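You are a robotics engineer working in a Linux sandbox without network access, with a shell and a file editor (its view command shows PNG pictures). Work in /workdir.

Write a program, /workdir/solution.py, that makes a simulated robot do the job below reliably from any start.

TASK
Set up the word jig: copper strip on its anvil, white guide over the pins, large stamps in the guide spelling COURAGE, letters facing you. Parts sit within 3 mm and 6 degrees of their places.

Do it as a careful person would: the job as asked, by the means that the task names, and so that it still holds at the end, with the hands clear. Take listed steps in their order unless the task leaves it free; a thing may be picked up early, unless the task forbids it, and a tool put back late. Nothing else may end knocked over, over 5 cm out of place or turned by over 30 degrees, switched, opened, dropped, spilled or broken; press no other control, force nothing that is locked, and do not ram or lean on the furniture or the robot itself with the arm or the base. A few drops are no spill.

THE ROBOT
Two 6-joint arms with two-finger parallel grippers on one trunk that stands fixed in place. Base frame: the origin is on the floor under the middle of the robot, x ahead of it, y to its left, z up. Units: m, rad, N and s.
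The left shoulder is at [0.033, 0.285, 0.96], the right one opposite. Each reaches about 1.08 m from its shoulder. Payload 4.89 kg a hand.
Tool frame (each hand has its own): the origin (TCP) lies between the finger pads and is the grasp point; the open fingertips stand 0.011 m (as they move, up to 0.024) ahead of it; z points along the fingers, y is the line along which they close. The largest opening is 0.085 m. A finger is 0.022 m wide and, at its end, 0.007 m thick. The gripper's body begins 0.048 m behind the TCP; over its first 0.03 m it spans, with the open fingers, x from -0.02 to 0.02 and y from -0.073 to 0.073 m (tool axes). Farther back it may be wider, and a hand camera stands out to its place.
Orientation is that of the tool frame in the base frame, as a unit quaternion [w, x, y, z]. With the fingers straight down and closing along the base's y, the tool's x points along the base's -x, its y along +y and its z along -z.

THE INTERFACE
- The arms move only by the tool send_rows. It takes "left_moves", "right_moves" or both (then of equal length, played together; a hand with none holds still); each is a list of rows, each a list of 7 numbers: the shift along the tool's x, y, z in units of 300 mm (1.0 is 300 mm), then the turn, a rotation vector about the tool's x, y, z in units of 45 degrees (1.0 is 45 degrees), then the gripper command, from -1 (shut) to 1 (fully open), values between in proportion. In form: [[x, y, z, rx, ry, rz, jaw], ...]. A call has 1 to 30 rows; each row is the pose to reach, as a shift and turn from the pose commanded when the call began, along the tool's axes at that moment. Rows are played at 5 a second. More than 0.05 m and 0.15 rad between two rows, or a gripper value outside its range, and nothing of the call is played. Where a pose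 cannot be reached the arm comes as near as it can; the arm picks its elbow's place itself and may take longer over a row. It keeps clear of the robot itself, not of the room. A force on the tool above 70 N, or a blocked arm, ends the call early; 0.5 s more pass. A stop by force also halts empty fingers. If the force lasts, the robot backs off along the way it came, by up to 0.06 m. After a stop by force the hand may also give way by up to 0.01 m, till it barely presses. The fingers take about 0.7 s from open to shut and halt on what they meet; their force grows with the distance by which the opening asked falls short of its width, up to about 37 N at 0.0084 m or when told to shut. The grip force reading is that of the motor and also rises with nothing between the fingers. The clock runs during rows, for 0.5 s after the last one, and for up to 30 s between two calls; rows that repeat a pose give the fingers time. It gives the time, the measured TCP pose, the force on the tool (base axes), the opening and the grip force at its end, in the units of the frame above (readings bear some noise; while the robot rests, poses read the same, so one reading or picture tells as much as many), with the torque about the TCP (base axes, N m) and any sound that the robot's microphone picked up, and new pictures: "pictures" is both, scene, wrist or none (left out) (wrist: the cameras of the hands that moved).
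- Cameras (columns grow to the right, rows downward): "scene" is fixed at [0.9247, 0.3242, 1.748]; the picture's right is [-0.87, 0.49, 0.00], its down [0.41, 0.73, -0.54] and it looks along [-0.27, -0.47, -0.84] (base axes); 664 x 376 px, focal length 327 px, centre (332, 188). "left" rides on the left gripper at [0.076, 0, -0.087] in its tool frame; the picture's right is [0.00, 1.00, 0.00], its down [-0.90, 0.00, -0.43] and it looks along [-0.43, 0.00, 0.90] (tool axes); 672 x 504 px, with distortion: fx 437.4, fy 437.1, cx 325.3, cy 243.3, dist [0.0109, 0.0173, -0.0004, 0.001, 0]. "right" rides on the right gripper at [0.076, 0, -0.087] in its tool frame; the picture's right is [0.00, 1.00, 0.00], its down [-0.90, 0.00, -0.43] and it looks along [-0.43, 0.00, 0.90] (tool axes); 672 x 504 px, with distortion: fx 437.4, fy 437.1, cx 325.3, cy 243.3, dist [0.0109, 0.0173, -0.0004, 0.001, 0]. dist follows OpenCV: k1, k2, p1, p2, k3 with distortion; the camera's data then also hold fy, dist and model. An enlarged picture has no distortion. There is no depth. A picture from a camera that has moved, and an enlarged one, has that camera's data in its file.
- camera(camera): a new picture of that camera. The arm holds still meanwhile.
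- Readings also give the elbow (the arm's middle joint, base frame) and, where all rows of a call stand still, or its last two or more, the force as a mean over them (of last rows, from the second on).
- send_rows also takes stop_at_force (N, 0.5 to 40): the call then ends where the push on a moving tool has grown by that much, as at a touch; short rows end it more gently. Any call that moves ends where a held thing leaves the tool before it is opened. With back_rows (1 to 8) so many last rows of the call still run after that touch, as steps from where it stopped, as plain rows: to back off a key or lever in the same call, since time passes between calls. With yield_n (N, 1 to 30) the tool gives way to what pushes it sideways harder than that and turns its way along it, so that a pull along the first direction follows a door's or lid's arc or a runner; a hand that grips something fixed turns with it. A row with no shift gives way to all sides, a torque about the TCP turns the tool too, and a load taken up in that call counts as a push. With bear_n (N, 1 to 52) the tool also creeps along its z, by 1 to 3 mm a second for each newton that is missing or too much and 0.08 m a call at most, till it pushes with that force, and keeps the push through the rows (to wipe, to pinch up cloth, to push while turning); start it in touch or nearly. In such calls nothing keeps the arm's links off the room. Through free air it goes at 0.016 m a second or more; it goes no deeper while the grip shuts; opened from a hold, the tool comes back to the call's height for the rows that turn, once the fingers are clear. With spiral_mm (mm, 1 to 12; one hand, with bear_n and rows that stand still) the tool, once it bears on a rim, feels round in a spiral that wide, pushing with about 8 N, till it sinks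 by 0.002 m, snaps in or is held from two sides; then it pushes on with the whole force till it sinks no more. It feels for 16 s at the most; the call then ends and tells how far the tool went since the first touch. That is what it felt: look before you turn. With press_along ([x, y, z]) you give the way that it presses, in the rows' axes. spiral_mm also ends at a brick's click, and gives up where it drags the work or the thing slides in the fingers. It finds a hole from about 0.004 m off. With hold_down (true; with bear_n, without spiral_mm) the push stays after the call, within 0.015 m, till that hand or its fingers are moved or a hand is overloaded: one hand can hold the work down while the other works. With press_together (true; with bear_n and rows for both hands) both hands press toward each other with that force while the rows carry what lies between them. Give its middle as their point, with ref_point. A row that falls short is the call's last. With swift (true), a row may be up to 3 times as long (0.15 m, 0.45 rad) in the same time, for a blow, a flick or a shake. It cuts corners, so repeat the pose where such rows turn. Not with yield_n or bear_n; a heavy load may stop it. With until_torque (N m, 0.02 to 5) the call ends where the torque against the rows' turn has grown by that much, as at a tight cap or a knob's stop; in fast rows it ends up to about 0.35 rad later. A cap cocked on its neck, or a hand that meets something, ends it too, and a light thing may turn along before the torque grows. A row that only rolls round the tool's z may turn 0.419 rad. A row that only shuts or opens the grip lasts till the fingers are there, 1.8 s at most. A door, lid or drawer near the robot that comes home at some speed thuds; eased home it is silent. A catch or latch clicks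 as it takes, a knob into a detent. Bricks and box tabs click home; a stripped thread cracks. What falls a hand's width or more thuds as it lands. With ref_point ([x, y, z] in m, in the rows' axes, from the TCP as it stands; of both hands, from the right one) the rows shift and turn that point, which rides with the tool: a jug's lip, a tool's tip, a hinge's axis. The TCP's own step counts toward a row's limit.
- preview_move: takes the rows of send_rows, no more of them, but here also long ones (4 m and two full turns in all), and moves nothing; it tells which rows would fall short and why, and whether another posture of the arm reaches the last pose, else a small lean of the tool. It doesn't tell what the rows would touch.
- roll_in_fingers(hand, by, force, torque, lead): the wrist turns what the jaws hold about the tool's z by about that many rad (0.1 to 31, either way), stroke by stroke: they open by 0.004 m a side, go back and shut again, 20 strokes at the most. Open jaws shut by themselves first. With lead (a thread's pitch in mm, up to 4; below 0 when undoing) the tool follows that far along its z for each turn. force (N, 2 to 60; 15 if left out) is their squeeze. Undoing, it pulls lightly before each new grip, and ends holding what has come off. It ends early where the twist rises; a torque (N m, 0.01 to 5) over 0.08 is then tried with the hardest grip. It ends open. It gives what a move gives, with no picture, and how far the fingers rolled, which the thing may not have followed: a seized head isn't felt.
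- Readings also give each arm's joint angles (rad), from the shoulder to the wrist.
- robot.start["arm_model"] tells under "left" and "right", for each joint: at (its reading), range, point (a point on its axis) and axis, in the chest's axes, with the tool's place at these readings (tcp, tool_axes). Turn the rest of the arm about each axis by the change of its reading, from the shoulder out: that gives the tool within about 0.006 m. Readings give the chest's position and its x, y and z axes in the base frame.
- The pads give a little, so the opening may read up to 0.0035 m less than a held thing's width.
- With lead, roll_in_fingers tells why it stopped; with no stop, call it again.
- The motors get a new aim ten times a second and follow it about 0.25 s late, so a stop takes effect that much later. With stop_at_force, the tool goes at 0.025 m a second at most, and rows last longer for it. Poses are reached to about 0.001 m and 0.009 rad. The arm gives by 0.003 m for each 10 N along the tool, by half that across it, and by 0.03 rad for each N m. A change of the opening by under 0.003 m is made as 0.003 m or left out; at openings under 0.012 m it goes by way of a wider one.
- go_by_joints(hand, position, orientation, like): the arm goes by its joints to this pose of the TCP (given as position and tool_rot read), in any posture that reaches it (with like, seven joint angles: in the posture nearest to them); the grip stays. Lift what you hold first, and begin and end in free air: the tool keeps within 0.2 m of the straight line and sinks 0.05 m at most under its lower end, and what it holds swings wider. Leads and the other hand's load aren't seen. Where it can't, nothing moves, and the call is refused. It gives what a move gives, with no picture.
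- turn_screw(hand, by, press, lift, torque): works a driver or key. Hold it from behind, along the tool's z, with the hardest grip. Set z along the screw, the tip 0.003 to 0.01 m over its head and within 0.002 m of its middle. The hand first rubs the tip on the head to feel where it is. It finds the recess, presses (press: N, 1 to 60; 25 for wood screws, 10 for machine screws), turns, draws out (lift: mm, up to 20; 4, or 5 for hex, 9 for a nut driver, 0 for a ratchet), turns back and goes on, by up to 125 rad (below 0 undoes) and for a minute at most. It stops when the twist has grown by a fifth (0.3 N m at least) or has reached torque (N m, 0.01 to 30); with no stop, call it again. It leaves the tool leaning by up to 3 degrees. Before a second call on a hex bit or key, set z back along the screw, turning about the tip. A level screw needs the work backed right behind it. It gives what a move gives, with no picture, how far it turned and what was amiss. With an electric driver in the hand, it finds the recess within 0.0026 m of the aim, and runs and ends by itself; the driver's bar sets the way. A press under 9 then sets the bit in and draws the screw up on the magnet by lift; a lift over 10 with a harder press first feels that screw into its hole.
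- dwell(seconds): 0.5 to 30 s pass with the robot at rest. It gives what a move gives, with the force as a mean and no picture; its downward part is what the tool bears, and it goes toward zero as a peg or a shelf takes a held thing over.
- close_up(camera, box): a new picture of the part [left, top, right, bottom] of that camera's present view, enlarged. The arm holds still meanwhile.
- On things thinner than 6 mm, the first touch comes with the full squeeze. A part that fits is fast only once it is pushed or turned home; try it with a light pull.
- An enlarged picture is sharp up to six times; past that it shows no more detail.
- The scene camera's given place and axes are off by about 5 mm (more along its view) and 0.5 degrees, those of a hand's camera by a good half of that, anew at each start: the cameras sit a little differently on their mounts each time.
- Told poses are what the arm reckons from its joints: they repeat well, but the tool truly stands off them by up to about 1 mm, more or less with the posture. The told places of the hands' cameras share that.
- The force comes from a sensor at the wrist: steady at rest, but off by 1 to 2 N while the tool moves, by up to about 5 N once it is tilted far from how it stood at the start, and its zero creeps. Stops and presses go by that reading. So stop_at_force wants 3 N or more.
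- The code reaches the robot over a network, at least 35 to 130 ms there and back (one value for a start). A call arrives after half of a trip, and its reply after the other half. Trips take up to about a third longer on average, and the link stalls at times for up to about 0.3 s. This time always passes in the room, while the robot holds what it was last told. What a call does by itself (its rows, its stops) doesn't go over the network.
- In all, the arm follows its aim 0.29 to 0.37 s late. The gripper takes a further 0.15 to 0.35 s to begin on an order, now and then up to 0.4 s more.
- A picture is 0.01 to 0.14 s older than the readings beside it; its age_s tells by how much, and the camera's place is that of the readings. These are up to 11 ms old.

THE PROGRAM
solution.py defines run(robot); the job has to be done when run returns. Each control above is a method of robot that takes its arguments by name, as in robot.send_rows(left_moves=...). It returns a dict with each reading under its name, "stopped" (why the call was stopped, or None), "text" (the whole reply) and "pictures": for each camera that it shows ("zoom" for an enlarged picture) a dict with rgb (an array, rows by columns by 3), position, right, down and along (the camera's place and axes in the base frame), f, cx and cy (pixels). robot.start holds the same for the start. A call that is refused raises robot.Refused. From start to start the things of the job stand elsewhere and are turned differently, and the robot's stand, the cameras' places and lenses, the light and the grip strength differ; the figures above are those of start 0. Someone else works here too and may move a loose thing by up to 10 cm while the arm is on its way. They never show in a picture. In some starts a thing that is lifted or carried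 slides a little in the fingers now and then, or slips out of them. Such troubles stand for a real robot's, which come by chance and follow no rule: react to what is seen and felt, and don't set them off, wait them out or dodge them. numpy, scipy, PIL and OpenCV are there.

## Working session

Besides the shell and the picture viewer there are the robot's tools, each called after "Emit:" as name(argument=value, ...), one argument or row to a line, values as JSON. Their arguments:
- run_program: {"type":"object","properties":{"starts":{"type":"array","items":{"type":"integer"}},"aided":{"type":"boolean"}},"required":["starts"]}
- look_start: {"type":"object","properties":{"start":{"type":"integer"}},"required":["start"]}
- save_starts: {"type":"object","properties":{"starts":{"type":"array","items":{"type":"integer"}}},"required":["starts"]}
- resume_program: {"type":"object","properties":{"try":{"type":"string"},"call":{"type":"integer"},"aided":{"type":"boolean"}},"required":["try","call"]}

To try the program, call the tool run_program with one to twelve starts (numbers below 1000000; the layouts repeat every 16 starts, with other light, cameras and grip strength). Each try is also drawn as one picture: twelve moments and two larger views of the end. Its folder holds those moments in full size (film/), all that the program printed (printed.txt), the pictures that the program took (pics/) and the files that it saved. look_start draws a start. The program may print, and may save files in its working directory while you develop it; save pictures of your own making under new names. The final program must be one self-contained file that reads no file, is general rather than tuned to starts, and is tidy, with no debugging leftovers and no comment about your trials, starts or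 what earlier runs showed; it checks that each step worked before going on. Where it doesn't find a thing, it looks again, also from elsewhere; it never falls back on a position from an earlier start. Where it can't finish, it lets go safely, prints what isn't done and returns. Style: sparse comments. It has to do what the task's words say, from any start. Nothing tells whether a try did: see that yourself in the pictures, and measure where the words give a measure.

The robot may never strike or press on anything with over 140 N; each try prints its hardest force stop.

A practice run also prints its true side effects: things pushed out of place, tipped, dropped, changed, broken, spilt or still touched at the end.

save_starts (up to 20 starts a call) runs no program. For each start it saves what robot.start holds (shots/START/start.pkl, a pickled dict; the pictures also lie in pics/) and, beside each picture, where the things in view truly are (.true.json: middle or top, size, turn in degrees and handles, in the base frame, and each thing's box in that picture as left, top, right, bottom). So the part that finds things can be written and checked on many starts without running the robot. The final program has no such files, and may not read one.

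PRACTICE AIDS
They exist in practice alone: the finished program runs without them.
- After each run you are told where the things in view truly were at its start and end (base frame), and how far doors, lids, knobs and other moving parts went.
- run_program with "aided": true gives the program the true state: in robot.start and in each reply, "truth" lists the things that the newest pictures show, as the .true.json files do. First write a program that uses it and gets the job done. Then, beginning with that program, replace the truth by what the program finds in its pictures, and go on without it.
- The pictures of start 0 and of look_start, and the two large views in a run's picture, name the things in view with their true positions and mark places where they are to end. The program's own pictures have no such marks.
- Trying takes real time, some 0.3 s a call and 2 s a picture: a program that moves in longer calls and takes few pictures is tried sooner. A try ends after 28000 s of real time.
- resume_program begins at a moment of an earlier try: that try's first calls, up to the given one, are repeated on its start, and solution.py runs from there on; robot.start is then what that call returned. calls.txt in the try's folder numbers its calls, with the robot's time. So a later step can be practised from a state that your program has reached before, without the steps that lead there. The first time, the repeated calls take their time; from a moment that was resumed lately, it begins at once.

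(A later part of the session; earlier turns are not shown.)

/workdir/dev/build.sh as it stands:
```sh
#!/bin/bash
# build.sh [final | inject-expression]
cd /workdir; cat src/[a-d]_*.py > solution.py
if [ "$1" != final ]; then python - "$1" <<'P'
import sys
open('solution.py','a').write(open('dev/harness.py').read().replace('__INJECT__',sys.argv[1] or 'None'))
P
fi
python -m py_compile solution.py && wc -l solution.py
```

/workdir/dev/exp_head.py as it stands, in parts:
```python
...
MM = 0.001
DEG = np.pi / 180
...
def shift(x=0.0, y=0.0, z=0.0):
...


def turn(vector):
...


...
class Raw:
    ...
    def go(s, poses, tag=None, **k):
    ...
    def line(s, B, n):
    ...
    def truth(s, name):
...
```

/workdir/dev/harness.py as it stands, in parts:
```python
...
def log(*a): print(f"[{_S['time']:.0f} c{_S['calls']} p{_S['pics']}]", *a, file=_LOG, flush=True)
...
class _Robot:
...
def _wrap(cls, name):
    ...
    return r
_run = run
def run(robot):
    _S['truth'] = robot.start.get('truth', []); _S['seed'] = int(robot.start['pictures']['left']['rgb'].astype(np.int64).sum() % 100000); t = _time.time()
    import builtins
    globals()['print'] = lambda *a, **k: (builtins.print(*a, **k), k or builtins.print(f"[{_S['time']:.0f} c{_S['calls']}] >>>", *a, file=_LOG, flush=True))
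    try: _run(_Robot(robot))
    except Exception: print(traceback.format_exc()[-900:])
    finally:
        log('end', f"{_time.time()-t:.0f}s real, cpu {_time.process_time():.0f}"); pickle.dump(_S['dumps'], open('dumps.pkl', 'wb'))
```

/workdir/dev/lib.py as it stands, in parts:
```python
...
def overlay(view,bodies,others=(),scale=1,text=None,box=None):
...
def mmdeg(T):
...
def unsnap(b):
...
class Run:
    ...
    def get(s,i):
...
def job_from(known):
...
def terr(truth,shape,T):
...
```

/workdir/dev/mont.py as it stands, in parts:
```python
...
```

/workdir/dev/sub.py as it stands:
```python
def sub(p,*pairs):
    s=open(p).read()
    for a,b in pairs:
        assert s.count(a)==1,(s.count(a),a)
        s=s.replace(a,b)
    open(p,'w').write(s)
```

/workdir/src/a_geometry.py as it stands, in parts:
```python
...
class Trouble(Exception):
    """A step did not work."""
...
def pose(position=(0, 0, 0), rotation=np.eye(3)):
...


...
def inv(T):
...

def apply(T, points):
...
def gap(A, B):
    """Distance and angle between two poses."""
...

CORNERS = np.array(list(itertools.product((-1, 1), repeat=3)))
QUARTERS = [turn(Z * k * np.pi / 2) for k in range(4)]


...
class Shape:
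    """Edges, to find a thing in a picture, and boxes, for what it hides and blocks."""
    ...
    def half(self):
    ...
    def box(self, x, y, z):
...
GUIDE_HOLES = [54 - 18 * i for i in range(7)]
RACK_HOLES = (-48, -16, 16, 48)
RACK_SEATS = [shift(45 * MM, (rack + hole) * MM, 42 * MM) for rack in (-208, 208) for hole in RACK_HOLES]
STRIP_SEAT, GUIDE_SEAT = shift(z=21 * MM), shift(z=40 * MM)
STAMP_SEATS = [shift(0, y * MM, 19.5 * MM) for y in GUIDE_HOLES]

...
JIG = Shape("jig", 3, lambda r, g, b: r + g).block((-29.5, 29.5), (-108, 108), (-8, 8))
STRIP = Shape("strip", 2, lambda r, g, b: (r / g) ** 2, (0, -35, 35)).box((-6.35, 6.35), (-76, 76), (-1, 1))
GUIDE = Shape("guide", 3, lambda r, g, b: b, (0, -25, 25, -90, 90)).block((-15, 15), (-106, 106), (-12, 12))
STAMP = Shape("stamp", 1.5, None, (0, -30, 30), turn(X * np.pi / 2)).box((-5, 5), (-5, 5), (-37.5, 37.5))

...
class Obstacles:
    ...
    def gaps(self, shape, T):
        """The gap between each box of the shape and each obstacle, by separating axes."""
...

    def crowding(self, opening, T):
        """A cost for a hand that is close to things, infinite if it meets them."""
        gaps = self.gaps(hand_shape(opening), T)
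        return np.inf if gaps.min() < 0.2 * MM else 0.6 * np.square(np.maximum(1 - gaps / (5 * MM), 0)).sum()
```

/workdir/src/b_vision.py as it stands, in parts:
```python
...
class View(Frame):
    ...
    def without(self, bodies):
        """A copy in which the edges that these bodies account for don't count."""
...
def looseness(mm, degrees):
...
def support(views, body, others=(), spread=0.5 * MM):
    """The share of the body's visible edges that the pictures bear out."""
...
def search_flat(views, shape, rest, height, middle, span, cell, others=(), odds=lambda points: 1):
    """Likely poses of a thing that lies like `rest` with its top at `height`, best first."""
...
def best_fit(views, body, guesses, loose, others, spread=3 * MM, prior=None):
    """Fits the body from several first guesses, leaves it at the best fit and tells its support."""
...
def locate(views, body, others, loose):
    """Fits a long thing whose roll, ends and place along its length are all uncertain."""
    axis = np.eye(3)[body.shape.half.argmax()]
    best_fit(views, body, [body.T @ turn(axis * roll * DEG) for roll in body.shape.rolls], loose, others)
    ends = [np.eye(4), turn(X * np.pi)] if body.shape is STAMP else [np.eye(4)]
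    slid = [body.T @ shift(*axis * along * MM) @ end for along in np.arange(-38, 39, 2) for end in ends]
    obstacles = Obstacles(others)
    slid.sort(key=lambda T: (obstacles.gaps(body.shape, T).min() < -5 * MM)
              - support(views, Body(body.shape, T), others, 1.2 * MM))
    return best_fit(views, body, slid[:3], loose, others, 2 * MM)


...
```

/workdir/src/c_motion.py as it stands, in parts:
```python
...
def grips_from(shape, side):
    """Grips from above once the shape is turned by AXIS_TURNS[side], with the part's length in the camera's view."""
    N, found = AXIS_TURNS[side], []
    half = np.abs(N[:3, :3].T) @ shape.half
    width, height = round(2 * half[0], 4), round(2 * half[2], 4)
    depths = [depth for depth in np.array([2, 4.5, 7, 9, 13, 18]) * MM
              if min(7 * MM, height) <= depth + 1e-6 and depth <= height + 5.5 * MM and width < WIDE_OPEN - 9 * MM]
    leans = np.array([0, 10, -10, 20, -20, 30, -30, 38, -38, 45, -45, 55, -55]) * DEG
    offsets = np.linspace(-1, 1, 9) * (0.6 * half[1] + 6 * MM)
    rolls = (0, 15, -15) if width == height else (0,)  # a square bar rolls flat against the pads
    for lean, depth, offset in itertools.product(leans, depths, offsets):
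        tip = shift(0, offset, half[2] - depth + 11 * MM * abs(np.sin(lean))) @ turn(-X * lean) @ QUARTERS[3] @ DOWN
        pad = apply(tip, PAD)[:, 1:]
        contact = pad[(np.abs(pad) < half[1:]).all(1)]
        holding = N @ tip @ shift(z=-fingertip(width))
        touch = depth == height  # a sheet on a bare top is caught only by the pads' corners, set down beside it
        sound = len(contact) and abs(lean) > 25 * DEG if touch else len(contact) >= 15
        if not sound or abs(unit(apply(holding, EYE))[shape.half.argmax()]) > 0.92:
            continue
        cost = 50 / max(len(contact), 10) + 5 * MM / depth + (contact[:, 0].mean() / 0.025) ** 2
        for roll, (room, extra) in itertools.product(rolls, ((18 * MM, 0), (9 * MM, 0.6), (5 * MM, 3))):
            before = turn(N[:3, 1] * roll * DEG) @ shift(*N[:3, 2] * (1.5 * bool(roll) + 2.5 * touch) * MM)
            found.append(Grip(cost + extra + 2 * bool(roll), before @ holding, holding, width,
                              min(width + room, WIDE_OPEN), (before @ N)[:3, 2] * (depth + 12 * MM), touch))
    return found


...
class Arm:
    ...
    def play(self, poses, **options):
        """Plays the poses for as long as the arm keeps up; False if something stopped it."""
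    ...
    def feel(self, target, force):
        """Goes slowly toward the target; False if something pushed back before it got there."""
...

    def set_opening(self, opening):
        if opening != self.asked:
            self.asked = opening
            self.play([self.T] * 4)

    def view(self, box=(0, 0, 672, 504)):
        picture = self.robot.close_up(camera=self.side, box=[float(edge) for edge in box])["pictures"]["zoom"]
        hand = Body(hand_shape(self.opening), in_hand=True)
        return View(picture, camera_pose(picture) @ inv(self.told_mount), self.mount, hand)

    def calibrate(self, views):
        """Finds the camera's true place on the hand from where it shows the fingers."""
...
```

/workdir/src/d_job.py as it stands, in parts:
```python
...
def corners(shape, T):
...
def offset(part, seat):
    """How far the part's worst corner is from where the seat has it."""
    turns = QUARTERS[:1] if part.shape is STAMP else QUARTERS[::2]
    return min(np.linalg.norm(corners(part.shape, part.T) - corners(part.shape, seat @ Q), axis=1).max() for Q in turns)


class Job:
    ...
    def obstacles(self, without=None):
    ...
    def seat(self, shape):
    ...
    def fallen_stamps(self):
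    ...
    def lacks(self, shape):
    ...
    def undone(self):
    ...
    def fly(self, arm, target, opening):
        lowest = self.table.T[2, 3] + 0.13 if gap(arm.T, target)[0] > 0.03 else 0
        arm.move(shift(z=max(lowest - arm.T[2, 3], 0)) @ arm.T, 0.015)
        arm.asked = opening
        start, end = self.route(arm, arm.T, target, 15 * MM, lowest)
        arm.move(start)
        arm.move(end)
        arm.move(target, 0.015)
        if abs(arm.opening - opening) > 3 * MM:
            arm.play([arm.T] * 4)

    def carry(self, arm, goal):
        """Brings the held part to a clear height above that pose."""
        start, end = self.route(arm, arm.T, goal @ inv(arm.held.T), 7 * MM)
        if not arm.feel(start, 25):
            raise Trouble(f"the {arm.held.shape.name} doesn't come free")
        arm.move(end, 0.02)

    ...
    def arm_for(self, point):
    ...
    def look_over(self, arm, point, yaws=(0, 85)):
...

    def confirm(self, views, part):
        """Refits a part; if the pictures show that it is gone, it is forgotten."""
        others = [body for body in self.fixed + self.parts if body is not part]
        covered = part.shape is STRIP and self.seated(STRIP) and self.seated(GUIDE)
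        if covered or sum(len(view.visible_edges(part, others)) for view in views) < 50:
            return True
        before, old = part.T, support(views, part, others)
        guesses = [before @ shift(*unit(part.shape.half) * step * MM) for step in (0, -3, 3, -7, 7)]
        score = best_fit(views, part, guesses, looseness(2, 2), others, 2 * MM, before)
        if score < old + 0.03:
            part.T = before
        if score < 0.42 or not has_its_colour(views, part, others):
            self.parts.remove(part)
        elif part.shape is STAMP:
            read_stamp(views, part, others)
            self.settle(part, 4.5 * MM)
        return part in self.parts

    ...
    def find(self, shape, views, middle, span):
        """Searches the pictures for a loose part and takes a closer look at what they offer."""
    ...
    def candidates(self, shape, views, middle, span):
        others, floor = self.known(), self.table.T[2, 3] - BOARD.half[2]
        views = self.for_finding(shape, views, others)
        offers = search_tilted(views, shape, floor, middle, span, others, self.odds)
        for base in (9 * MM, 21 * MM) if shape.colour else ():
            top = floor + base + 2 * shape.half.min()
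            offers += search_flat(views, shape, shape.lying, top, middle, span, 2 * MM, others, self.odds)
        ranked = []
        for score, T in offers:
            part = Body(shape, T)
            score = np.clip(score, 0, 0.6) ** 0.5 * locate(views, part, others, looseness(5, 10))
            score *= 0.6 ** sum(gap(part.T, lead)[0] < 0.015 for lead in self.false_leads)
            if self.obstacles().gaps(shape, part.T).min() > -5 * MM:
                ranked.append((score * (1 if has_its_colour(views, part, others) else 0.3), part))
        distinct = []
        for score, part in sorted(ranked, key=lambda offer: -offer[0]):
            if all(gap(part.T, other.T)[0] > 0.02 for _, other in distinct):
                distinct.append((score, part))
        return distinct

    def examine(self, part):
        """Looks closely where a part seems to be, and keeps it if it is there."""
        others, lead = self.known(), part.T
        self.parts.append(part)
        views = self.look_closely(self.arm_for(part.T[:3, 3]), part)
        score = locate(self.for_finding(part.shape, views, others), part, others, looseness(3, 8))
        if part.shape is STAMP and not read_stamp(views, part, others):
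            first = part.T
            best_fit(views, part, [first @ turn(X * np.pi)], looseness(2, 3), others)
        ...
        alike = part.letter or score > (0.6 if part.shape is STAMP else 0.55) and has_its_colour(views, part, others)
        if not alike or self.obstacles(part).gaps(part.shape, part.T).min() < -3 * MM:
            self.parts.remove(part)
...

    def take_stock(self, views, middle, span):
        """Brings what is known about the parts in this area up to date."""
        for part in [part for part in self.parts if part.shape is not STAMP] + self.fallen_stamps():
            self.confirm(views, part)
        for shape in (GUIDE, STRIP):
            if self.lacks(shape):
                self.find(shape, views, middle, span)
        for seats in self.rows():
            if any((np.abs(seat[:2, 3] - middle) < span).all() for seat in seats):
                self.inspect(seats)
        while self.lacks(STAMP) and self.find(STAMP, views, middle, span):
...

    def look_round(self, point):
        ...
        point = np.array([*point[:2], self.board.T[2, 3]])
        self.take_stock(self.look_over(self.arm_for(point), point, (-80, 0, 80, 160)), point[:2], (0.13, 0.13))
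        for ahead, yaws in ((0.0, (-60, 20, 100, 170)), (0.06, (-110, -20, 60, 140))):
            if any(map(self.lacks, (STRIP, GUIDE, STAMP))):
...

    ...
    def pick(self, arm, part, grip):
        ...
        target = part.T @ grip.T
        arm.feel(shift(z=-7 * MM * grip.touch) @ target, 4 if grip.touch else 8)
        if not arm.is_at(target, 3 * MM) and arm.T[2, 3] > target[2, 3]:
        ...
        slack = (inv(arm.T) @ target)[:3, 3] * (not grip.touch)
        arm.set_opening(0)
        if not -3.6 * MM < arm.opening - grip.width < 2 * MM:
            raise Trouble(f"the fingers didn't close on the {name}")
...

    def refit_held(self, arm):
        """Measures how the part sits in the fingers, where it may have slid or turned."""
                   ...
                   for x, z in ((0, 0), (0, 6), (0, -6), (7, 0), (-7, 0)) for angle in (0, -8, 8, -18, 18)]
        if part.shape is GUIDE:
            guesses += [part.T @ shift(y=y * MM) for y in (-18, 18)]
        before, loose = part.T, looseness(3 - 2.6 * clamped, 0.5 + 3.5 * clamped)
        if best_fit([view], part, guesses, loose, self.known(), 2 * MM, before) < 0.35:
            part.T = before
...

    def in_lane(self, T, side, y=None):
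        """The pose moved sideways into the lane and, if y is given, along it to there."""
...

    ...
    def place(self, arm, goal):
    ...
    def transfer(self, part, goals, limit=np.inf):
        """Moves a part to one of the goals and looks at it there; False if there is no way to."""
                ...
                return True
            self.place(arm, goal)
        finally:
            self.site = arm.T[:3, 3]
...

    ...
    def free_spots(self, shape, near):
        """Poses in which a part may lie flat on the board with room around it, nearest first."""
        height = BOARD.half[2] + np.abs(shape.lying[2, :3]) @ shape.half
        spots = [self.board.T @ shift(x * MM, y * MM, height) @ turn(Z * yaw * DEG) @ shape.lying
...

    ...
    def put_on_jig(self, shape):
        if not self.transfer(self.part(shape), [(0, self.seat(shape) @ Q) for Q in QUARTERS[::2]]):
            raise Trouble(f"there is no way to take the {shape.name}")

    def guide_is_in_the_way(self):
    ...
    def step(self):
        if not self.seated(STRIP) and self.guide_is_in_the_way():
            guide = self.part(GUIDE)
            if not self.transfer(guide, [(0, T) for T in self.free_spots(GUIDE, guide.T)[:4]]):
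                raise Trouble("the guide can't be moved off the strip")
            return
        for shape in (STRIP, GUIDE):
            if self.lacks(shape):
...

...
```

```bash
cd /workdir && cat > dev/t28.py <<'E'
exec(open('/workdir/dev/lib.py').read())
# t28 RUN tag calls... : overlays of a dump's views
R=Run(sys.argv[1]); ims=[]
for i,d in enumerate(R.d):
    if f"{d['tag']}{d['calls']}" in sys.argv[2:]:
        _,views,known=R.get(i)
        b=[unsnap(d['after'])] if d.get('after') else []
        for v in views[:2]: ims.append(cv2.resize(overlay(v,b,[k for k in known if not b or k.shape is not b[0].shape],text=f"{d['tag']}{d['calls']}"),(600,450)))
ims=ims[:6]
while len(ims)%2: ims.append(ims[0]*0)
cv2.imwrite('/workdir/tmp/o.png',np.vstack([np.hstack(ims[i:i+2]) for i in range(0,len(ims),2)]))
E
python dev/t28.py 017_start49 close167 held259 confirm265
```

```text
(no output)
```

View /workdir/tmp/o.png

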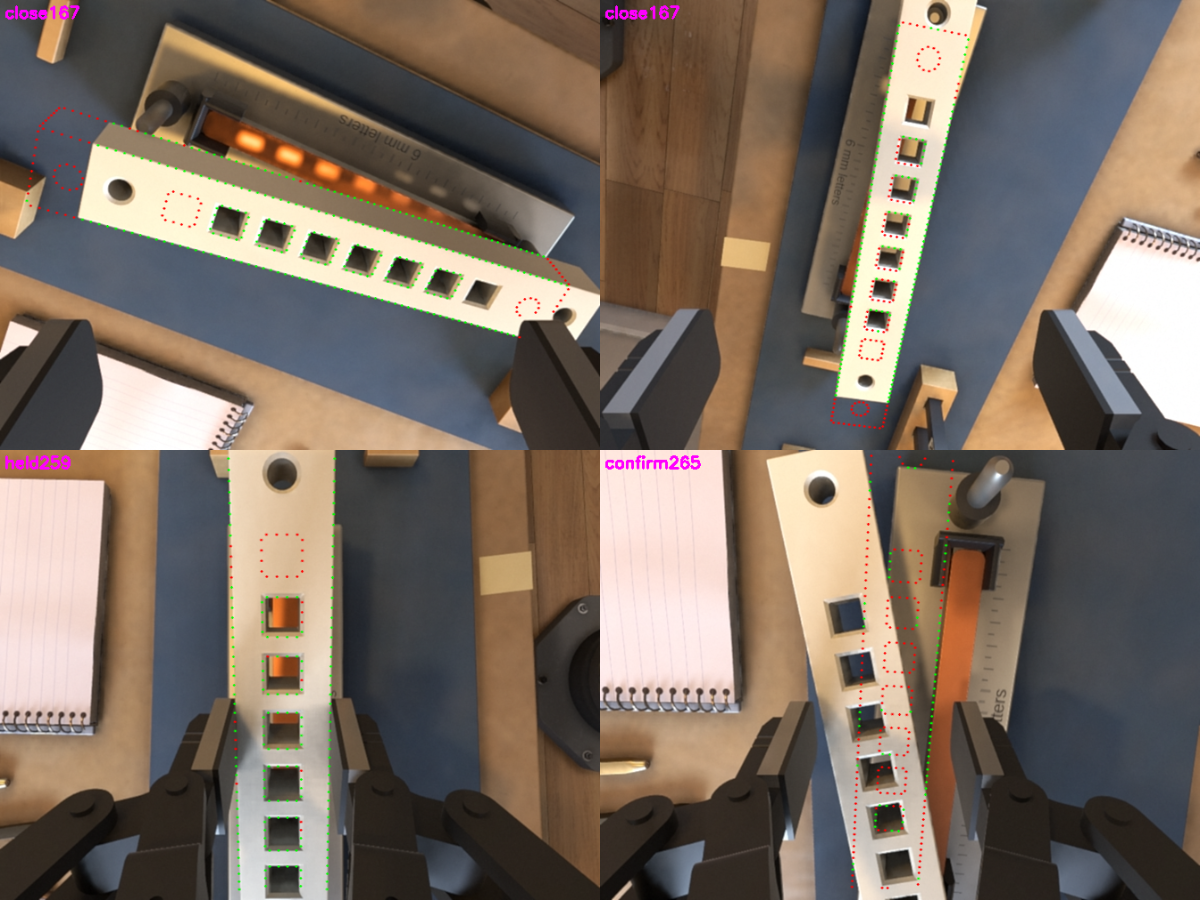

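```bash
cd /workdir && for d in runs/0{08,09,10,11,12,13,17}_*; do [ -f $d/log.txt ] || continue; awk -v d=${d#runs/} '/INJECTED/{inj=1} / plan /{p=$0} / confirm /{c=$0} / held /{h=$1} /Setback: the .* slipped/{ if(!inj){split(p,a," "); split(c,b," "); print d, a[5],a[6], "lastconfirm",b[1],b[2], "held",h, "slip",$1,$2}; inj=0}' $d/log.txt; done; echo; ls -d runs/0{08,09,10,11,12,13,17}_* | wc -l; grep -h " held " runs/0{08,09,10,11,12,13,17}_*/log.txt | sed -E 's/.* held ([a-z]+) s([0-9.]+) w[0-9.]+ moved \[([^]]*)\].*/\1 \2 \3/' | awk '{m=0; for(i=3;i<=5;i++) if($i*$i>m) m=$i*$i; r=0; for(i=6;i<=8;i++) if($i*$i>r) r=$i*$i; n[$1]++; if(m>9||r>9) print} END{for(k in n) print k,n[k]}'
```

```text
009_start0 stamp R lastconfirm [406 c227 held [416 slip [416 c232]
011_start23 stamp O lastconfirm [230 c115 held [238 slip [238 c119]
011_start30 stamp R lastconfirm [307 c151 held [319 slip [319 c157]
013_start41 strip right lastconfirm [140 c64 held [148 slip [148 c69]
013_start42 stamp U lastconfirm [289 c143 held [301 slip [301 c149]
017_start45 strip right lastconfirm [228 c106 held [240 slip [240 c113]

29
stamp 0.65 -0.5 -0.3 -6.  -0.3 -6.9  0. 
stamp 0.68 -0.3  3.3  0.4  4.7  0.1 -0. 
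stamp 0.68 -0.1  1.4  2.8 -4.5  0.2 -0. 
stamp 0.70  0.  -1.  -4.5 -0.9  0.2 -0. 
stamp 0.65 -0.1  0.2 -0.6  4.1  0.2  0. 
strip 0.67 -0.1  0.1  4.4 -8.7  0.  -0.2
strip 0.81  0.1 -0.2 -5.7 -3.   0.   0.2
strip 0.83  0.  -0.7 -0.9 -5.6  0.   0.1
strip 0.85  0.   3.8 -0.2 -0.1 -0.   0.1
[416 c232 p55] STOPPED stopped in row 7 (right hand): the held thing left the tool; the commanded pose is now the measured one
strip 0.84  0.1  3.6 -0.4 -0.6  0.   0.1
[238 c119 p34] STOPPED stopped in row 9 (right hand): the held thing left the tool; the commanded pose is now the measured one
stamp 0.53   0.3 -12.4   3.4 -17.1  -0.3   0.1
stamp 0.72 -0.  -1.1 -6.8  0.7  0.  -0. 
[319 c157 p40] STOPPED stopped in row 9 (right hand): the held thing left the tool; the commanded pose is now the measured one
stamp 0.60  0.8  6.1 -6.9 -9.  -0.9 -0.1
[148 c69 p26] STOPPED stopped in row 4 (right hand): the held thing left the tool; the commanded pose is now the measured one
[301 c149 p41] STOPPED stopped in row 9 (right hand): the held thing left the tool; the commanded pose is now the measured one
stamp 0.69  0.  -2.   4.3  2.9  0.1 -0. 
guide 0.68 -0.2  1.2 -3.9 14.1 -0.1  0.1
[301 1
[243 1
[148 1
guide 26
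strip 33
[238 1
[319 1
[240 1
[416 1
stamp 141
```

```bash
cd /workdir && cp dev/exp_head.py solution.py && cat >> solution.py <<'E'
def run(robot):
    a = Raw(robot, 'right', 0.031); rng = np.random.default_rng(0); res = {}
    for rep in range(3):
      for lean in (20, 30, 45, 55):
        for force in (0, 5, 10):
            st = a.truth('copper strip')[0]
            R = turn(Z * (st[1] + 90 + rng.normal(0, 0.7)) * DEG) @ turn(X * lean * DEG) @ turn(Y * rng.normal(0, 1) * DEG) @ turn(Z * -90 * DEG) @ turn(Y * np.pi)
            T = shift(st[0][0] + rng.normal(0, 0.0007), st[0][1], 0.826) @ R @ shift(z=-0.024)
            a.asked = 0.022; a.go(a.line(T, 8) + [T] * 2)
            a.go(a.line(shift(z=-0.022) @ T, 6), stop_at_force=4)
            k = dict(bear_n=force) if force else {}
            if force: a.go([a.T] * 3, **k)
            a.asked = 0; a.go([a.T] * 4, **k)
            w = a.w
            a.go(a.line(shift(0.650 - st[0][0], -0.258 - st[0][1], 0.006) @ a.T, 3))
            ok = a.w > 0.011
            res.setdefault((lean, force), []).append(round(a.w / MM, 1))
            if ok: a.go(a.line(shift(z=-0.008) @ a.T, 3), stop_at_force=4)
            a.asked = 0.022; a.go([a.T] * 4); a.go(a.line(shift(z=0.012) @ a.T, 3))
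    for k, v in res.items(): print(k, v)
E
```

```text
(no output)
```

Emit:
resume_program(
  try="013_start41",
  call=97,
  aided=true,
)

```text
start 41: the program ran to its end; ended at 699 s after 308 calls; force stops 0; side effects: none; picture: runs/018_start41/film.png
truly, at the start (base frame, m): copper strip middle [0.69, -0.258, 0.822], turned -90.0 degrees; stamp guide middle [0.795, -0.05, 0.821], turned -90.0 degrees; large letter stamp middle [0.78, 0.174, 0.846], turned -90.0 degrees; large letter stamp middle [0.78, -0.242, 0.846], turned -90.0 degrees; large letter stamp middle [0.78, -0.306, 0.846], turned -90.0 degrees; large letter stamp middle [0.78, -0.274, 0.846], turned -90.0 degrees; large letter stamp middle [0.78, 0.206, 0.846], turned -90.0 degrees; large letter stamp middle [0.78, 0.11, 0.846], turned -90.0 degrees; large letter stamp middle [0.78, 0.142, 0.846], turned -90.0 degrees; spare letter stamp middle [0.78, -0.21, 0.846], turned -90.0 degrees; finished cuff bracelet middle [0.902, 0.25, 0.803], turned -10.0 degrees; brass key tag middle [0.895, 0.35, 0.801], turned -85.0 degrees; word jig middle [0.695, -0.05, 0.842], turned -90.0 degrees; blue work board middle [0.735, -0.05, 0.815], turned -90.0 degrees
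truly, at the end (base frame, m): copper strip middle [0.651, -0.251, 0.81], turned -90.0 degrees; stamp guide middle [0.796, -0.05, 0.821], turned -90.0 degrees; large letter stamp middle [0.78, 0.174, 0.846], turned -90.0 degrees; large letter stamp middle [0.781, -0.242, 0.846], turned -90.0 degrees; large letter stamp middle [0.781, -0.306, 0.846], turned -90.0 degrees; large letter stamp middle [0.781, -0.274, 0.846], turned -90.0 degrees; large letter stamp middle [0.78, 0.206, 0.846], turned -90.0 degrees; large letter stamp middle [0.78, 0.11, 0.846], turned -90.0 degrees; large letter stamp middle [0.78, 0.142, 0.846], turned -90.0 degrees; spare letter stamp middle [0.781, -0.21, 0.846], turned -90.0 degrees; word jig middle [0.696, -0.05, 0.842], turned -90.0 degrees; blue work board middle [0.736, -0.05, 0.815], turned -90.0 degrees; silverware drawer middle [0.805, -0.05, 0.674], slid to 0.0 (shut 0.0, open 0.33); notebook page middle [0.966, -0.118, 0.811], its own corners [[0.864, -0.043, 0.811], [0.862, -0.189, 0.811], [1.067, -0.193, 0.811], [1.069, -0.047, 0.811]], 100% lying open; spiral notebook middle [0.969, -0.115, 0.807], turned 89.0 degrees; heart stamp middle [0.945, -0.007, 0.803], turned -87.0 degrees
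truly, parts that move: silverware drawer slides from 0 (shut) to 330 (open) mm: 0 at the start, 0 to 0 on the way, 0 at the end
(20, 0) [12.5, 12.5, 12.0]
(20, 5) [12.0, 0.0, 12.5]
(20, 10) [12.0, 12.0, 0.0]
(30, 0) [12.5, 0.0, 12.5]
(30, 5) [12.8, 12.0, 12.5]
(30, 10) [12.8, 12.5, 12.8]
(45, 0) [12.8, 12.5, 0.0]
(45, 5) [12.5, 12.8, 12.8]
(45, 10) [12.8, 12.8, 12.8]
(55, 0) [12.8, 12.8, 12.8]
(55, 5) [12.8, 12.8, 12.8]
(55, 10) [12.8, 12.8, 12.8]
```

```bash
cd /workdir && python - <<'E'
exec(open('dev/sub.py').read())
sub('src/a_geometry.py',
('''STAMP = Shape(''','''GUIDE_MIDDLE = Shape("guide between its pin holes", 0).box((-15, 15), (-85, 85), (-12, 12))
STAMP = Shape('''),
('''STRIP_SEAT, GUIDE_SEAT = shift(z=21 * MM), shift(z=40 * MM)
''','''STRIP_RESTS = shift(-45 * MM, -208 * MM, 17.5 * MM)
STRIP_SEAT, GUIDE_SEAT = shift(z=21 * MM), shift(z=40 * MM)
'''),
('''    def crowding(self''','''    def overlap(self, shape, T):
        """How deep a part in this pose would lie in other things."""
        return -self.gaps(GUIDE_MIDDLE if shape is GUIDE else shape, T).min()

    def crowding(self'''),
('''

CORNERS = ''','''

def levelled(T):
    """The pose with the axis that is nearest to upright made upright."""
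    up = T[:3, np.abs(T[2, :3]).argmax()]
    return pose(T[:3, 3], turn(np.cross(up * np.sign(up[2]), Z))[:3, :3] @ T[:3, :3])


CORNERS = '''))
sub('src/b_vision.py',
('(obstacles.gaps(body.shape, T).min() < -5 * MM)','(obstacles.overlap(body.shape, T) > 5 * MM)'))
sub('src/c_motion.py',
('''    offsets = np.linspace(-1, 1, 9) * (0.6 * half[1] + 6 * MM)
''','''    offsets = (np.arange(-6, 7) if shape is STRIP else np.arange(-4, 5)) * (0.15 * half[1] + 1.5 * MM)
'''),
('''    def set_opening(self, opening):
        if opening != self.asked:
            self.asked = opening
            self.play([self.T] * 4)
''','''    def set_opening(self, opening):
        self.asked = opening
        self.play([self.T] * 4)

    def squeeze(self, bearing_down):
        options = {"bear_n": 7} if bearing_down else {}
        if options:
            self.play([self.T] * 3, **options)
        self.asked = 0
        self.play([self.T] * 4, **options)
'''))
sub('src/d_job.py',
('''        arm.set_opening(0)
''','''        arm.squeeze(grip.touch and touched)
'''),
('''        arm.feel(shift(z=-7 * MM * grip.touch) @ target''','''        touched = not arm.feel(shift(z=-7 * MM * grip.touch) @ target'''),
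('''            arm.play([arm.T] * 4)

    def carry''','''            arm.set_opening(opening)

    def carry'''),
('''arm.feel(start, 25)''','''arm.feel(start, 9)'''),
('''        for base in (9 * MM, 21 * MM) if shape.colour else ():
            top = floor + base + 2 * shape.half.min()
''','''        for height in PERCHES[shape]:
            top = floor + height * MM + 2 * shape.half.min()
'''),
('''SINKS =''','''PERCHES = {STRIP: (9, 22, 37), GUIDE: (9, 25, 45, 62, 76), STAMP: ()}  # mm over the table, where it may lie flat
SINKS ='''),
('''self.obstacles().gaps(shape, part.T).min() > -5 * MM''','''self.obstacles().overlap(shape, part.T) < 5 * MM'''),
('''self.obstacles(part).gaps(part.shape, part.T).min() < -3 * MM''','''self.obstacles(part).overlap(part.shape, part.T) > 3 * MM'''),
('''        for part in [part for part in self.parts if part.shape is not STAMP] + self.fallen_stamps():
            self.confirm(views, part)
        for shape in (GUIDE, STRIP):
            if self.lacks(shape):
                self.find(shape, views, middle, span)
''','''        for shape in (GUIDE, STRIP):
            if self.lacks(shape) or not self.confirm(views, self.part(shape)):
                self.find(shape, views, middle, span)
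        for stamp in self.fallen_stamps():
            self.confirm(views, stamp)
'''),
('''        self.take_stock(self.look_over(self.arm_for(point), point, (-80, 0, 80, 160)), point[:2], (0.13, 0.13))
''','''        views = self.look_over(self.arm_for(point), point, (-80, 0, 80, 160))
        self.follow_bench(views)
        self.take_stock(views, point[:2], (0.13, 0.13))
'''),
('''    def confirm(self''','''    def follow_bench(self, views):
        """The board and the jig are loose: if one has moved, so has what it carries."""
        for body in self.fixed:
            others = self.known(body)
            before, old = body.T, support(views, body, others)
            guesses = [before]
            if old < 0.35:
                top = before[2, 3] + body.shape.half[2]
                found = search_flat(views, body.shape, np.eye(4), top, before[:2, 3], (0.12, 0.12), 3 * MM)
                guesses += [T for _, T in found]
            score = best_fit(views, body, guesses, looseness((3, 3, 0), (0, 0, 2)), others)
            if score < max(old + 0.05, 0.4):
                body.T = before
            for part in self.parts:
                on_jig = (np.abs((inv(before) @ part.T)[:2, 3]) < JIG.half[:2]).all()
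                if body is self.jig and on_jig:
                    part.T = body.T @ inv(before) @ part.T

    def confirm(self'''),
('''    def in_lane(self''','''    def lift_guide(self, arm):
        """The guide may hang on a pin, where it binds unless it is level."""
        guide = arm.held
        here = arm.T @ guide.T
        level = levelled(here)
        if gap(here, level)[1] < 20 * DEG:
            rise = (apply(here, PIN_HOLES) - apply(level, PIN_HOLES))[:, 2].max()
            arm.feel(shift(z=rise) @ level @ inv(guide.T), 9)
        self.carry(arm, arm.T @ guide.T)
        self.refit_held(arm)

    def in_lane(self'''),
('''            self.place(arm, goal)
        finally:''','''            if part.shape is GUIDE:
                self.lift_guide(arm)
            self.place(arm, goal)
        finally:'''),
('''        """Poses in which a part may lie flat on the board with room around it, nearest first."""
''','''        """Poses in which a part may be laid down on the board with room around it, nearest first."""
        if shape is STRIP:
            return [self.board.T @ STRIP_RESTS @ Q for Q in QUARTERS[::2]]
'''),
('''        if not self.transfer(self.part(shape), [(0, self.seat(shape) @ Q) for Q in QUARTERS[::2]]):
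            raise Trouble(f"there is no way to take the {shape.name}")
''','''        part = self.part(shape)
        if not self.transfer(part, [(0, self.seat(shape) @ Q) for Q in QUARTERS[::2]]):
            self.put_aside(part)

    def put_aside(self, part):
        spots = [T for T in self.free_spots(part.shape, part.T) if offset(part, T) > 0.01]
        if not self.transfer(part, [(0, T @ Q) for T in spots[:4] for Q in [np.eye(4)]]):
            raise Trouble(f"there is no way to take the {part.shape.name}")
'''),
("[(0, T @ Q) for T in spots[:4] for Q in [np.eye(4)]]","[(0, T) for T in spots[:4]]"),
('''            guide = self.part(GUIDE)
            if not self.transfer(guide, [(0, T) for T in self.free_spots(GUIDE, guide.T)[:4]]):
                raise Trouble("the guide can't be moved off the strip")
            return
''','''            return self.put_aside(self.part(GUIDE))
'''))
sub('src/a_geometry.py',('''RACK_HOLES =''','''PIN_HOLES = np.array([(0, -94, 0), (0, 94, 0)]) * MM
RACK_HOLES ='''))
E
cat > dev/t29.py <<'E'
exec(open('/workdir/dev/lib.py').read())
# guide search + close fit on the dumps
for name,calls in (('017_start49',(158,206,275)),('017_start47',(190,217,322)),('017_start45',None)):
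    r=Run(name)
    for i,dd in enumerate(r.d):
        if dd['tag']=='find' and dd['shape']=='guide' and (calls is None or dd['calls'] in calls):
            d,views,known=r.get(i); j=job_from(known); t=time.time()
            c=j.candidates(GUIDE,views,d['middle'],d['span']); tr=sum(d['recent'],[])
            print(name,d['calls'],f"{time.time()-t:.0f}s",' '.join(f"{s:.2f}@{terr(tr,GUIDE,p.T):.0f}" for s,p in c[:4]))
        if dd['tag']=='close' and dd['body']['shape']=='guide':
            d,views,known=r.get(i); others=[k for k in known if k.shape is not GUIDE]; b=unsnap(d['body'])
            s=locate([v.without(others) for v in views],b,others,looseness(3,8)); print('   close',d['calls'],round(s,2),round(terr(d['truth'],GUIDE,b.T),1),mmdeg(b.T))
E
OMP_NUM_THREADS=1 timeout 560 python dev/t29.py
```

```text
   close 26 0.75 1.2 [895.38  51.08 820.73  -0.05  -0.23  -0.07]
017_start49 158 32s 0.47@1 0.31@35 0.10@21 0.10@48
   close 167 0.7 1.3 [803.63  52.13 879.88  -5.2    0.93   5.03]
017_start49 206 52s 0.41@1 0.23@35 0.10@76 0.09@63
   close 217 0.76 1.2 [ 803.23   52.13  879.88   -1.19   -7.75 -174.79]
017_start49 275 22s 0.50@1 0.19@27 0.17@23 0.14@43
   close 284 0.74 0.8 [894.33  67.63 853.58   2.24   0.57  10.55]
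   close 27 0.83 0.9 [845.17 100.69 820.51  -0.06   0.2   -0.08]
017_start47 190 24s 0.44@1 0.13@31 0.10@82 0.10@46
017_start47 217 48s 0.36@1 0.09@44 0.06@133 0.04@111
017_start47 322 27s 0.45@1 0.11@73 0.11@32 0.11@114
   close 442 0.05 189.3 [665.95 -71.69 867.82  35.16 -58.39 -66.04]
   close 452 0.69 0.5 [ 745.05  100.46  856.92   -0.08   -0.17 -179.92]
   close 500 0.17 62.8 [ 699.12  125.29  822.3    -0.71 -175.78    1.2 ]
   close 588 0.22 86.9 [746.    19.36 889.48 129.13 -24.9  -77.22]
017_start45 17 27s 0.54@0 0.25@41 0.24@69 0.23@75
   close 28 0.8 0.9 [794.59 -49.95 821.84   0.06   0.06   0.03]
017_start45 197 29s 0.48@0 0.35@36 0.22@23 0.11@55
   close 206 0.82 0.7 [750.93 -49.07 821.71  -0.03   0.01  -1.3 ]
```

```bash
cd /workdir && python - <<'E'
exec(open('dev/sub.py').read())
sub('dev/harness.py',
('''    try: _run(_Robot(robot))
''','''    R = _Robot(robot)
    if robot.start['time'] > 0:
        base = pickle.load(open('/workdir/shots/0/start.pkl', 'rb'))
        R.start = {**base, **robot.start, 'pictures': {s: R.camera(camera=s)['pictures'][s] for s in ('left', 'right')}}
    try: _run(R)
    except _Enough: print('enough')
'''),
("int(robot.start['pictures']['left']['rgb'].astype(np.int64).sum() % 100000)","int(robot.start['pictures']['left']['rgb'].astype(np.int64).sum() % 100000) if robot.start['time'] == 0 else 1"),
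('''_run = run
''','''class _Enough(Exception): pass
@_wrap(Job, 'step')
def _(old, j):
    if len(j.undone()) <= __LEFT__: raise _Enough
    old(j)
@_wrap(Job, 'follow_bench')
def _(old, j, views):
    b = [(x.T, support(views, x, j.known(x))) for x in j.fixed]; old(j, views)
    log(' bench', *[f"s{s:.2f} {np.round(np.array(gap(T, x.T)) / (MM, DEG), 1)}" for x, (T, s) in zip(j.fixed, b)])
_run = run
'''))
sub('dev/build.sh',('"$1" <<','"$1" "$2" <<'),("sys.argv[1] or 'None')","sys.argv[1] or 'None').replace('__LEFT__',sys.argv[2] or '-1')"))
E
dev/build.sh None 7
```

```text
1571 solution.py
```

Emit:
resume_program(
  try="017_start49",
  call=146,
  aided=true,
)

```text
start 49: the program ran to its end; ended at 601 s after 144 calls; force stops 0; side effects: none; picture: runs/019_start49/film.png
truly, at the start (base frame, m): copper strip middle [0.79, -0.158, 0.822], turned -90.0 degrees; stamp guide middle [0.895, 0.05, 0.821], turned -90.0 degrees; large letter stamp middle [0.88, 0.274, 0.846], turned -90.0 degrees; large letter stamp middle [0.88, -0.142, 0.846], turned -90.0 degrees; large letter stamp middle [0.88, -0.206, 0.846], turned -90.0 degrees; large letter stamp middle [0.88, -0.174, 0.846], turned -90.0 degrees; large letter stamp middle [0.88, 0.306, 0.846], turned -90.0 degrees; large letter stamp middle [0.88, 0.21, 0.846], turned -90.0 degrees; large letter stamp middle [0.88, 0.242, 0.846], turned -90.0 degrees
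truly, at the end (base frame, m): copper strip middle [0.795, 0.05, 0.838], turned -90.0 degrees; stamp guide middle [0.795, 0.051, 0.857], turned -90.0 degrees; large letter stamp middle [0.88, 0.274, 0.846], turned -90.0 degrees; large letter stamp middle [0.88, -0.142, 0.846], turned -90.0 degrees; large letter stamp middle [0.88, -0.206, 0.846], turned -90.0 degrees; large letter stamp middle [0.88, -0.174, 0.846], turned -90.0 degrees; large letter stamp middle [0.88, 0.306, 0.846], turned -90.0 degrees; large letter stamp middle [0.88, 0.21, 0.846], turned -90.0 degrees; large letter stamp middle [0.88, 0.242, 0.846], turned -90.0 degrees; word jig middle [0.795, 0.05, 0.842], turned -90.0 degrees; blue work board middle [0.835, 0.05, 0.815], turned -90.0 degrees; spare letter stamp middle [0.88, -0.11, 0.846], turned -90.0 degrees; small letter stamp middle [1.02, 0.121, 0.803], turned -82.0 degrees; silverware drawer middle [0.905, 0.05, 0.674], slid to 0.0 (shut 0.0, open 0.33); small letter stamp middle [1.015, 0.153, 0.803], turned -96.0 degrees; heart stamp middle [1.045, 0.093, 0.803], turned -87.0 degrees
truly, parts that move: silverware drawer slides from 0 (shut) to 330 (open) mm: 0 at the start, 0 to 0 on the way, 0 at the end; tool drawer slides from 0 (shut) to 330 (open) mm: 0 at the start, 0 to 0 on the way, 0 at the end; silver blank length turns from 0 (shut) to 75 (open) degrees: 0 at the start, 0 to 0 on the way, 0 at the end
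Setback: the guide doesn't come free.
enough
```

```bash
cd /workdir && cat > dev/log.sh <<'E'
#!/bin/bash
cat /workdir/runs/$1/log.txt | grep -v -E "inspect|STOPPED stopped in row" | sed -E 's/^\[[0-9]+ (c[0-9]+) p[0-9]+\]/\1/; s/moved \[0\. 0\. 0\. 0\. 0\. 0\.\] //; s/\. +/ /g; s/\.\]/]/g; s/ +/ /g; s/\[ /[/g; s/true yaw/y/' | cut -c1-170
E
chmod +x dev/log.sh; dev/log.sh 019_start49
```

```text
c20 bench [795 51 842] r[-0 -0 0] err[-0.1 1 -0.4] y -90.0 tilt 0 support 0.7 0.44 [array([1.6, 1.8, -2.6, 0.3, -0 , 0.1]), array([2.8, 1.9, -1.6, -0.3, 0.1, -0.1])]
c20 candidates guide 0.46@1 0.34@35 0.21@79 0.16@91
c28 examine guide True fit0.69 from [803 52 880] to [803 52 880] r[-5 1 5] err[0.3 1.3 -0.2] y -85.0 tilt 5 axis [-9 99 -9]
c28 candidates strip 0.61@2 0.43@19 0.41@227 0.14@97
c36 examine strip True fit0.87 from [795 51 836] to [795 50 836] r[-1 -0 -0] err[0 0.1 -2.4] y -90.0 tilt 0 axis [1 100 -1]
c58 plan guide left cost 0.6 open 48 depth 18 z [2 -43 -90] cam [-9 90 -43] tip [-0 0 -2.2] goal [890 51 820] 1.2s
c61 confirm guide True n260 s0.66>0.79 moved [0.3 -0.2 -0.1 0.3 0.5 -0 ] [804 52 880] r[-5 1 5] err[0.6 1.1 -0.4] y -85.0 tilt 5
c65 felt 9 short by [0.6 1.2 -7.4]
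c66 felt 9 short by [0.2 -0.1 -18.7]
[464 c66] >>> Setback: the guide doesn't come free.
c67 felt 9 short by [-0.2 0.4 -17.7]
c68 felt 5 short by [0.7 -0.8 80.4]
c84 bench s0.77 [0 0] s0.63 [0 0]
c84 confirm guide True n1417 s0.13>0.68 moved [0.7 -0.1 -7.3 2.9 1.2 1 ] [805 51 857] r[0 2 6] err[0.3 1.5 -0.1] y -84.0 tilt 2
c84 confirm strip True n204 s0.67>0.67 [795 50 836] r[-1 -0 -0] err[0 0.1 -2.4] y -90.0 tilt 0
c84 plan guide left cost 0.6 open 48 depth 18 z [3 -50 -87] cam [11 -86 50] tip [-0 0 -0.5] goal [890 51 820] 0.7s
c89 confirm guide True n238 s0.60>0.78 moved [0.2 -0.4 1.2 0.2 1.5 -0 ] [806 51 858] r[0 3 6] err[0.6 1.1 1.1] y -84.0 tilt 2
c95 held guide s0.80 w30.0 moved [0.2 1 -1.8 -0.5 0.1 0.3] [806 53 893] r[-0 0 6] err[0.3 1.9 -0.2] y -83.0 tilt 1
c98 held guide s0.77 w30.0 moved [-0.1 -1.2 -0 0 0 0.1] [851 49 896] r[0 -0 0] err[-0.1 1.2 -0.7] y -90.0 tilt 1
c103 confirm guide True n248 s0.67>0.77 moved [0.1 -0.9 1.8 0.6 0.7 -0.1] [890 50 822] r[1 1 -0] err[-0 0.1 0.9] y -90.0 tilt 0
c103 plan strip left cost 3.0 open 31 depth 7 z [0 -1 -100] cam [1 100 -1] tip [0 -0 -6] goal [795 51 837] 0.3s
c108 confirm strip True n166 s0.50>0.89 moved [-0.6 1.2 0.8 -0.6 -0 0.4] [794 51 836] r[-1 -0 0] err[-0.5 1.3 -1.6] y -90.0 tilt 0
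c114 held strip s0.86 w12.5 moved [0.1 -1.4 -0.1 0.9 0 0.1] [852 50 853] r[1 -0 0] err[0 0.9 -1.9] y -90.0 tilt 2
c127 confirm strip True n348 s0.81>0.91 moved [0.1 0.3 0.4 -0.1 0.5 0.1] [795 51 838] r[-0 0 0] err[0 1.3 -0.5] y -90.0 tilt 0
c127 plan guide left cost 0.6 open 48 depth 18 z [-1 -33 -94] cam [-0 94 -33] tip [0 0 -2.2] goal [795 51 856] 0.6s
c130 confirm guide True n258 s0.68>0.77 moved [-0 0.1 -0.7 -0.4 0 -0.1] [890 50 821] r[0 1 -0] err[-0 0.2 0.3] y -90.0 tilt 0
c137 held guide s0.77 w30.0 moved [0.1 -0.5 -1 -0.1 0 0.3] [889 49 828] r[-0 0 0] err[0.1 0.4 -0.2] y -90.0 tilt 0
c139 held guide s0.78 w30.0 moved [0.1 -0.3 -0.2 -0.1 0.1 -0 ] [853 52 896] r[-0 0 0] err[0.7 0.5 -0.5] y -90.0 tilt 0
c139 confirm strip True n145 s0.54>0.87 moved [0.8 0.5 0.4 0.1 1.3 0.1] [796 52 838] r[-0 2 0] err[0.8 1.8 -0.1] y -90.0 tilt 0
c141 felt 8 short by [0.8 -0.3 3.4]
c144 confirm guide True n250 s0.77>0.77 [795 51 856] r[-0 -0 0] err[-0.1 0 -0.9] y -90.0 tilt 0
[600 c144] >>> enough
c144 end 263s real, cpu 74
```

```bash
cd /workdir && python - <<'E'
exec(open('dev/sub.py').read())
sub('src/d_job.py',
('''    """How far the part's worst corner is from where the seat has it."""
    turns = QUARTERS[:1] if part.shape is STAMP else QUARTERS[::2]
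    return min(np.linalg.norm(corners(part.shape, part.T) - corners(part.shape, seat @ Q), axis=1).max() for Q in turns)
''','''    """How far the part's worst corner is beside or above where the seat has it."""
    turns = QUARTERS[:1] if part.shape is STAMP else QUARTERS[::2]
    apart = np.array([corners(part.shape, part.T) - corners(part.shape, seat @ Q) for Q in turns])
    return np.linalg.norm(np.maximum(apart, (-1, -1, 0)), axis=2).max(1).min()
'''))
E
dev/build.sh None 8
```

```text
1572 solution.py
```

Emit:
resume_program(
  try="017_start46",
  call=72,
  aided=true,
)

```text
start 46: the program ran to its end; ended at 505 s after 160 calls; force stops 0; side effects: none; picture: runs/020_start46/film.png
truly, at the start (base frame, m): copper strip middle [0.74, -0.108, 0.822], turned -90.0 degrees; stamp guide middle [0.845, 0.1, 0.821], turned -90.0 degrees; large letter stamp middle [0.83, 0.324, 0.846], turned -90.0 degrees; large letter stamp middle [0.83, -0.092, 0.846], turned -90.0 degrees; large letter stamp middle [0.83, -0.156, 0.846], turned -90.0 degrees; large letter stamp middle [0.83, -0.124, 0.846], turned -90.0 degrees; large letter stamp middle [0.83, 0.356, 0.846], turned -90.0 degrees; large letter stamp middle [0.83, 0.26, 0.846], turned -90.0 degrees; large letter stamp middle [0.83, 0.292, 0.846], turned -90.0 degrees; spare letter stamp middle [0.83, -0.06, 0.846], turned -90.0 degrees; word jig middle [0.745, 0.1, 0.842], turned -90.0 degrees
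truly, at the end (base frame, m): copper strip middle [0.744, 0.101, 0.838], turned -90.0 degrees; stamp guide middle [0.845, 0.1, 0.821], turned -90.0 degrees; large letter stamp middle [0.83, 0.324, 0.846], turned -90.0 degrees; large letter stamp middle [0.83, -0.092, 0.846], turned -90.0 degrees; large letter stamp middle [0.832, -0.156, 0.847], turned -90.0 degrees; large letter stamp middle [0.83, -0.124, 0.846], turned -90.0 degrees; large letter stamp middle [0.83, 0.356, 0.846], turned -90.0 degrees; large letter stamp middle [0.83, 0.26, 0.846], turned -90.0 degrees; large letter stamp middle [0.83, 0.292, 0.846], turned -90.0 degrees; word jig middle [0.745, 0.1, 0.842], turned -90.0 degrees; blue work board middle [0.785, 0.1, 0.815], turned -90.0 degrees; spare letter stamp middle [0.83, -0.06, 0.846], turned -90.0 degrees; small letter stamp middle [0.97, 0.171, 0.803], turned -82.0 degrees; small letter stamp middle [0.965, 0.203, 0.803], turned -96.0 degrees; heart stamp middle [0.995, 0.143, 0.803], turned -87.0 degrees; silverware drawer middle [0.855, 0.1, 0.674], slid to 0.0 (shut 0.0, open 0.33)
truly, parts that move: silverware drawer slides from 0 (shut) to 330 (open) mm: 0 at the start, 0 to 0 on the way, 0 at the end; silver blank length turns from 0 (shut) to 75 (open) degrees: 0 at the start, 0 to 0 on the way, 0 at the end; tool drawer slides from 0 (shut) to 330 (open) mm: 0 at the start, 0 to 0 on the way, 0 at the end; silver blank length turns from 0 (shut) to 75 (open) degrees: 0 at the start, 0 to 0 on the way, 0 at the end; silver blank length turns from 0 (shut) to 75 (open) degrees: 0 at the start, 0 to 0 on the way, 0 at the end
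Setback: the strip slipped out of the fingers.
Setback: the fingers didn't close on the strip.
enough
```

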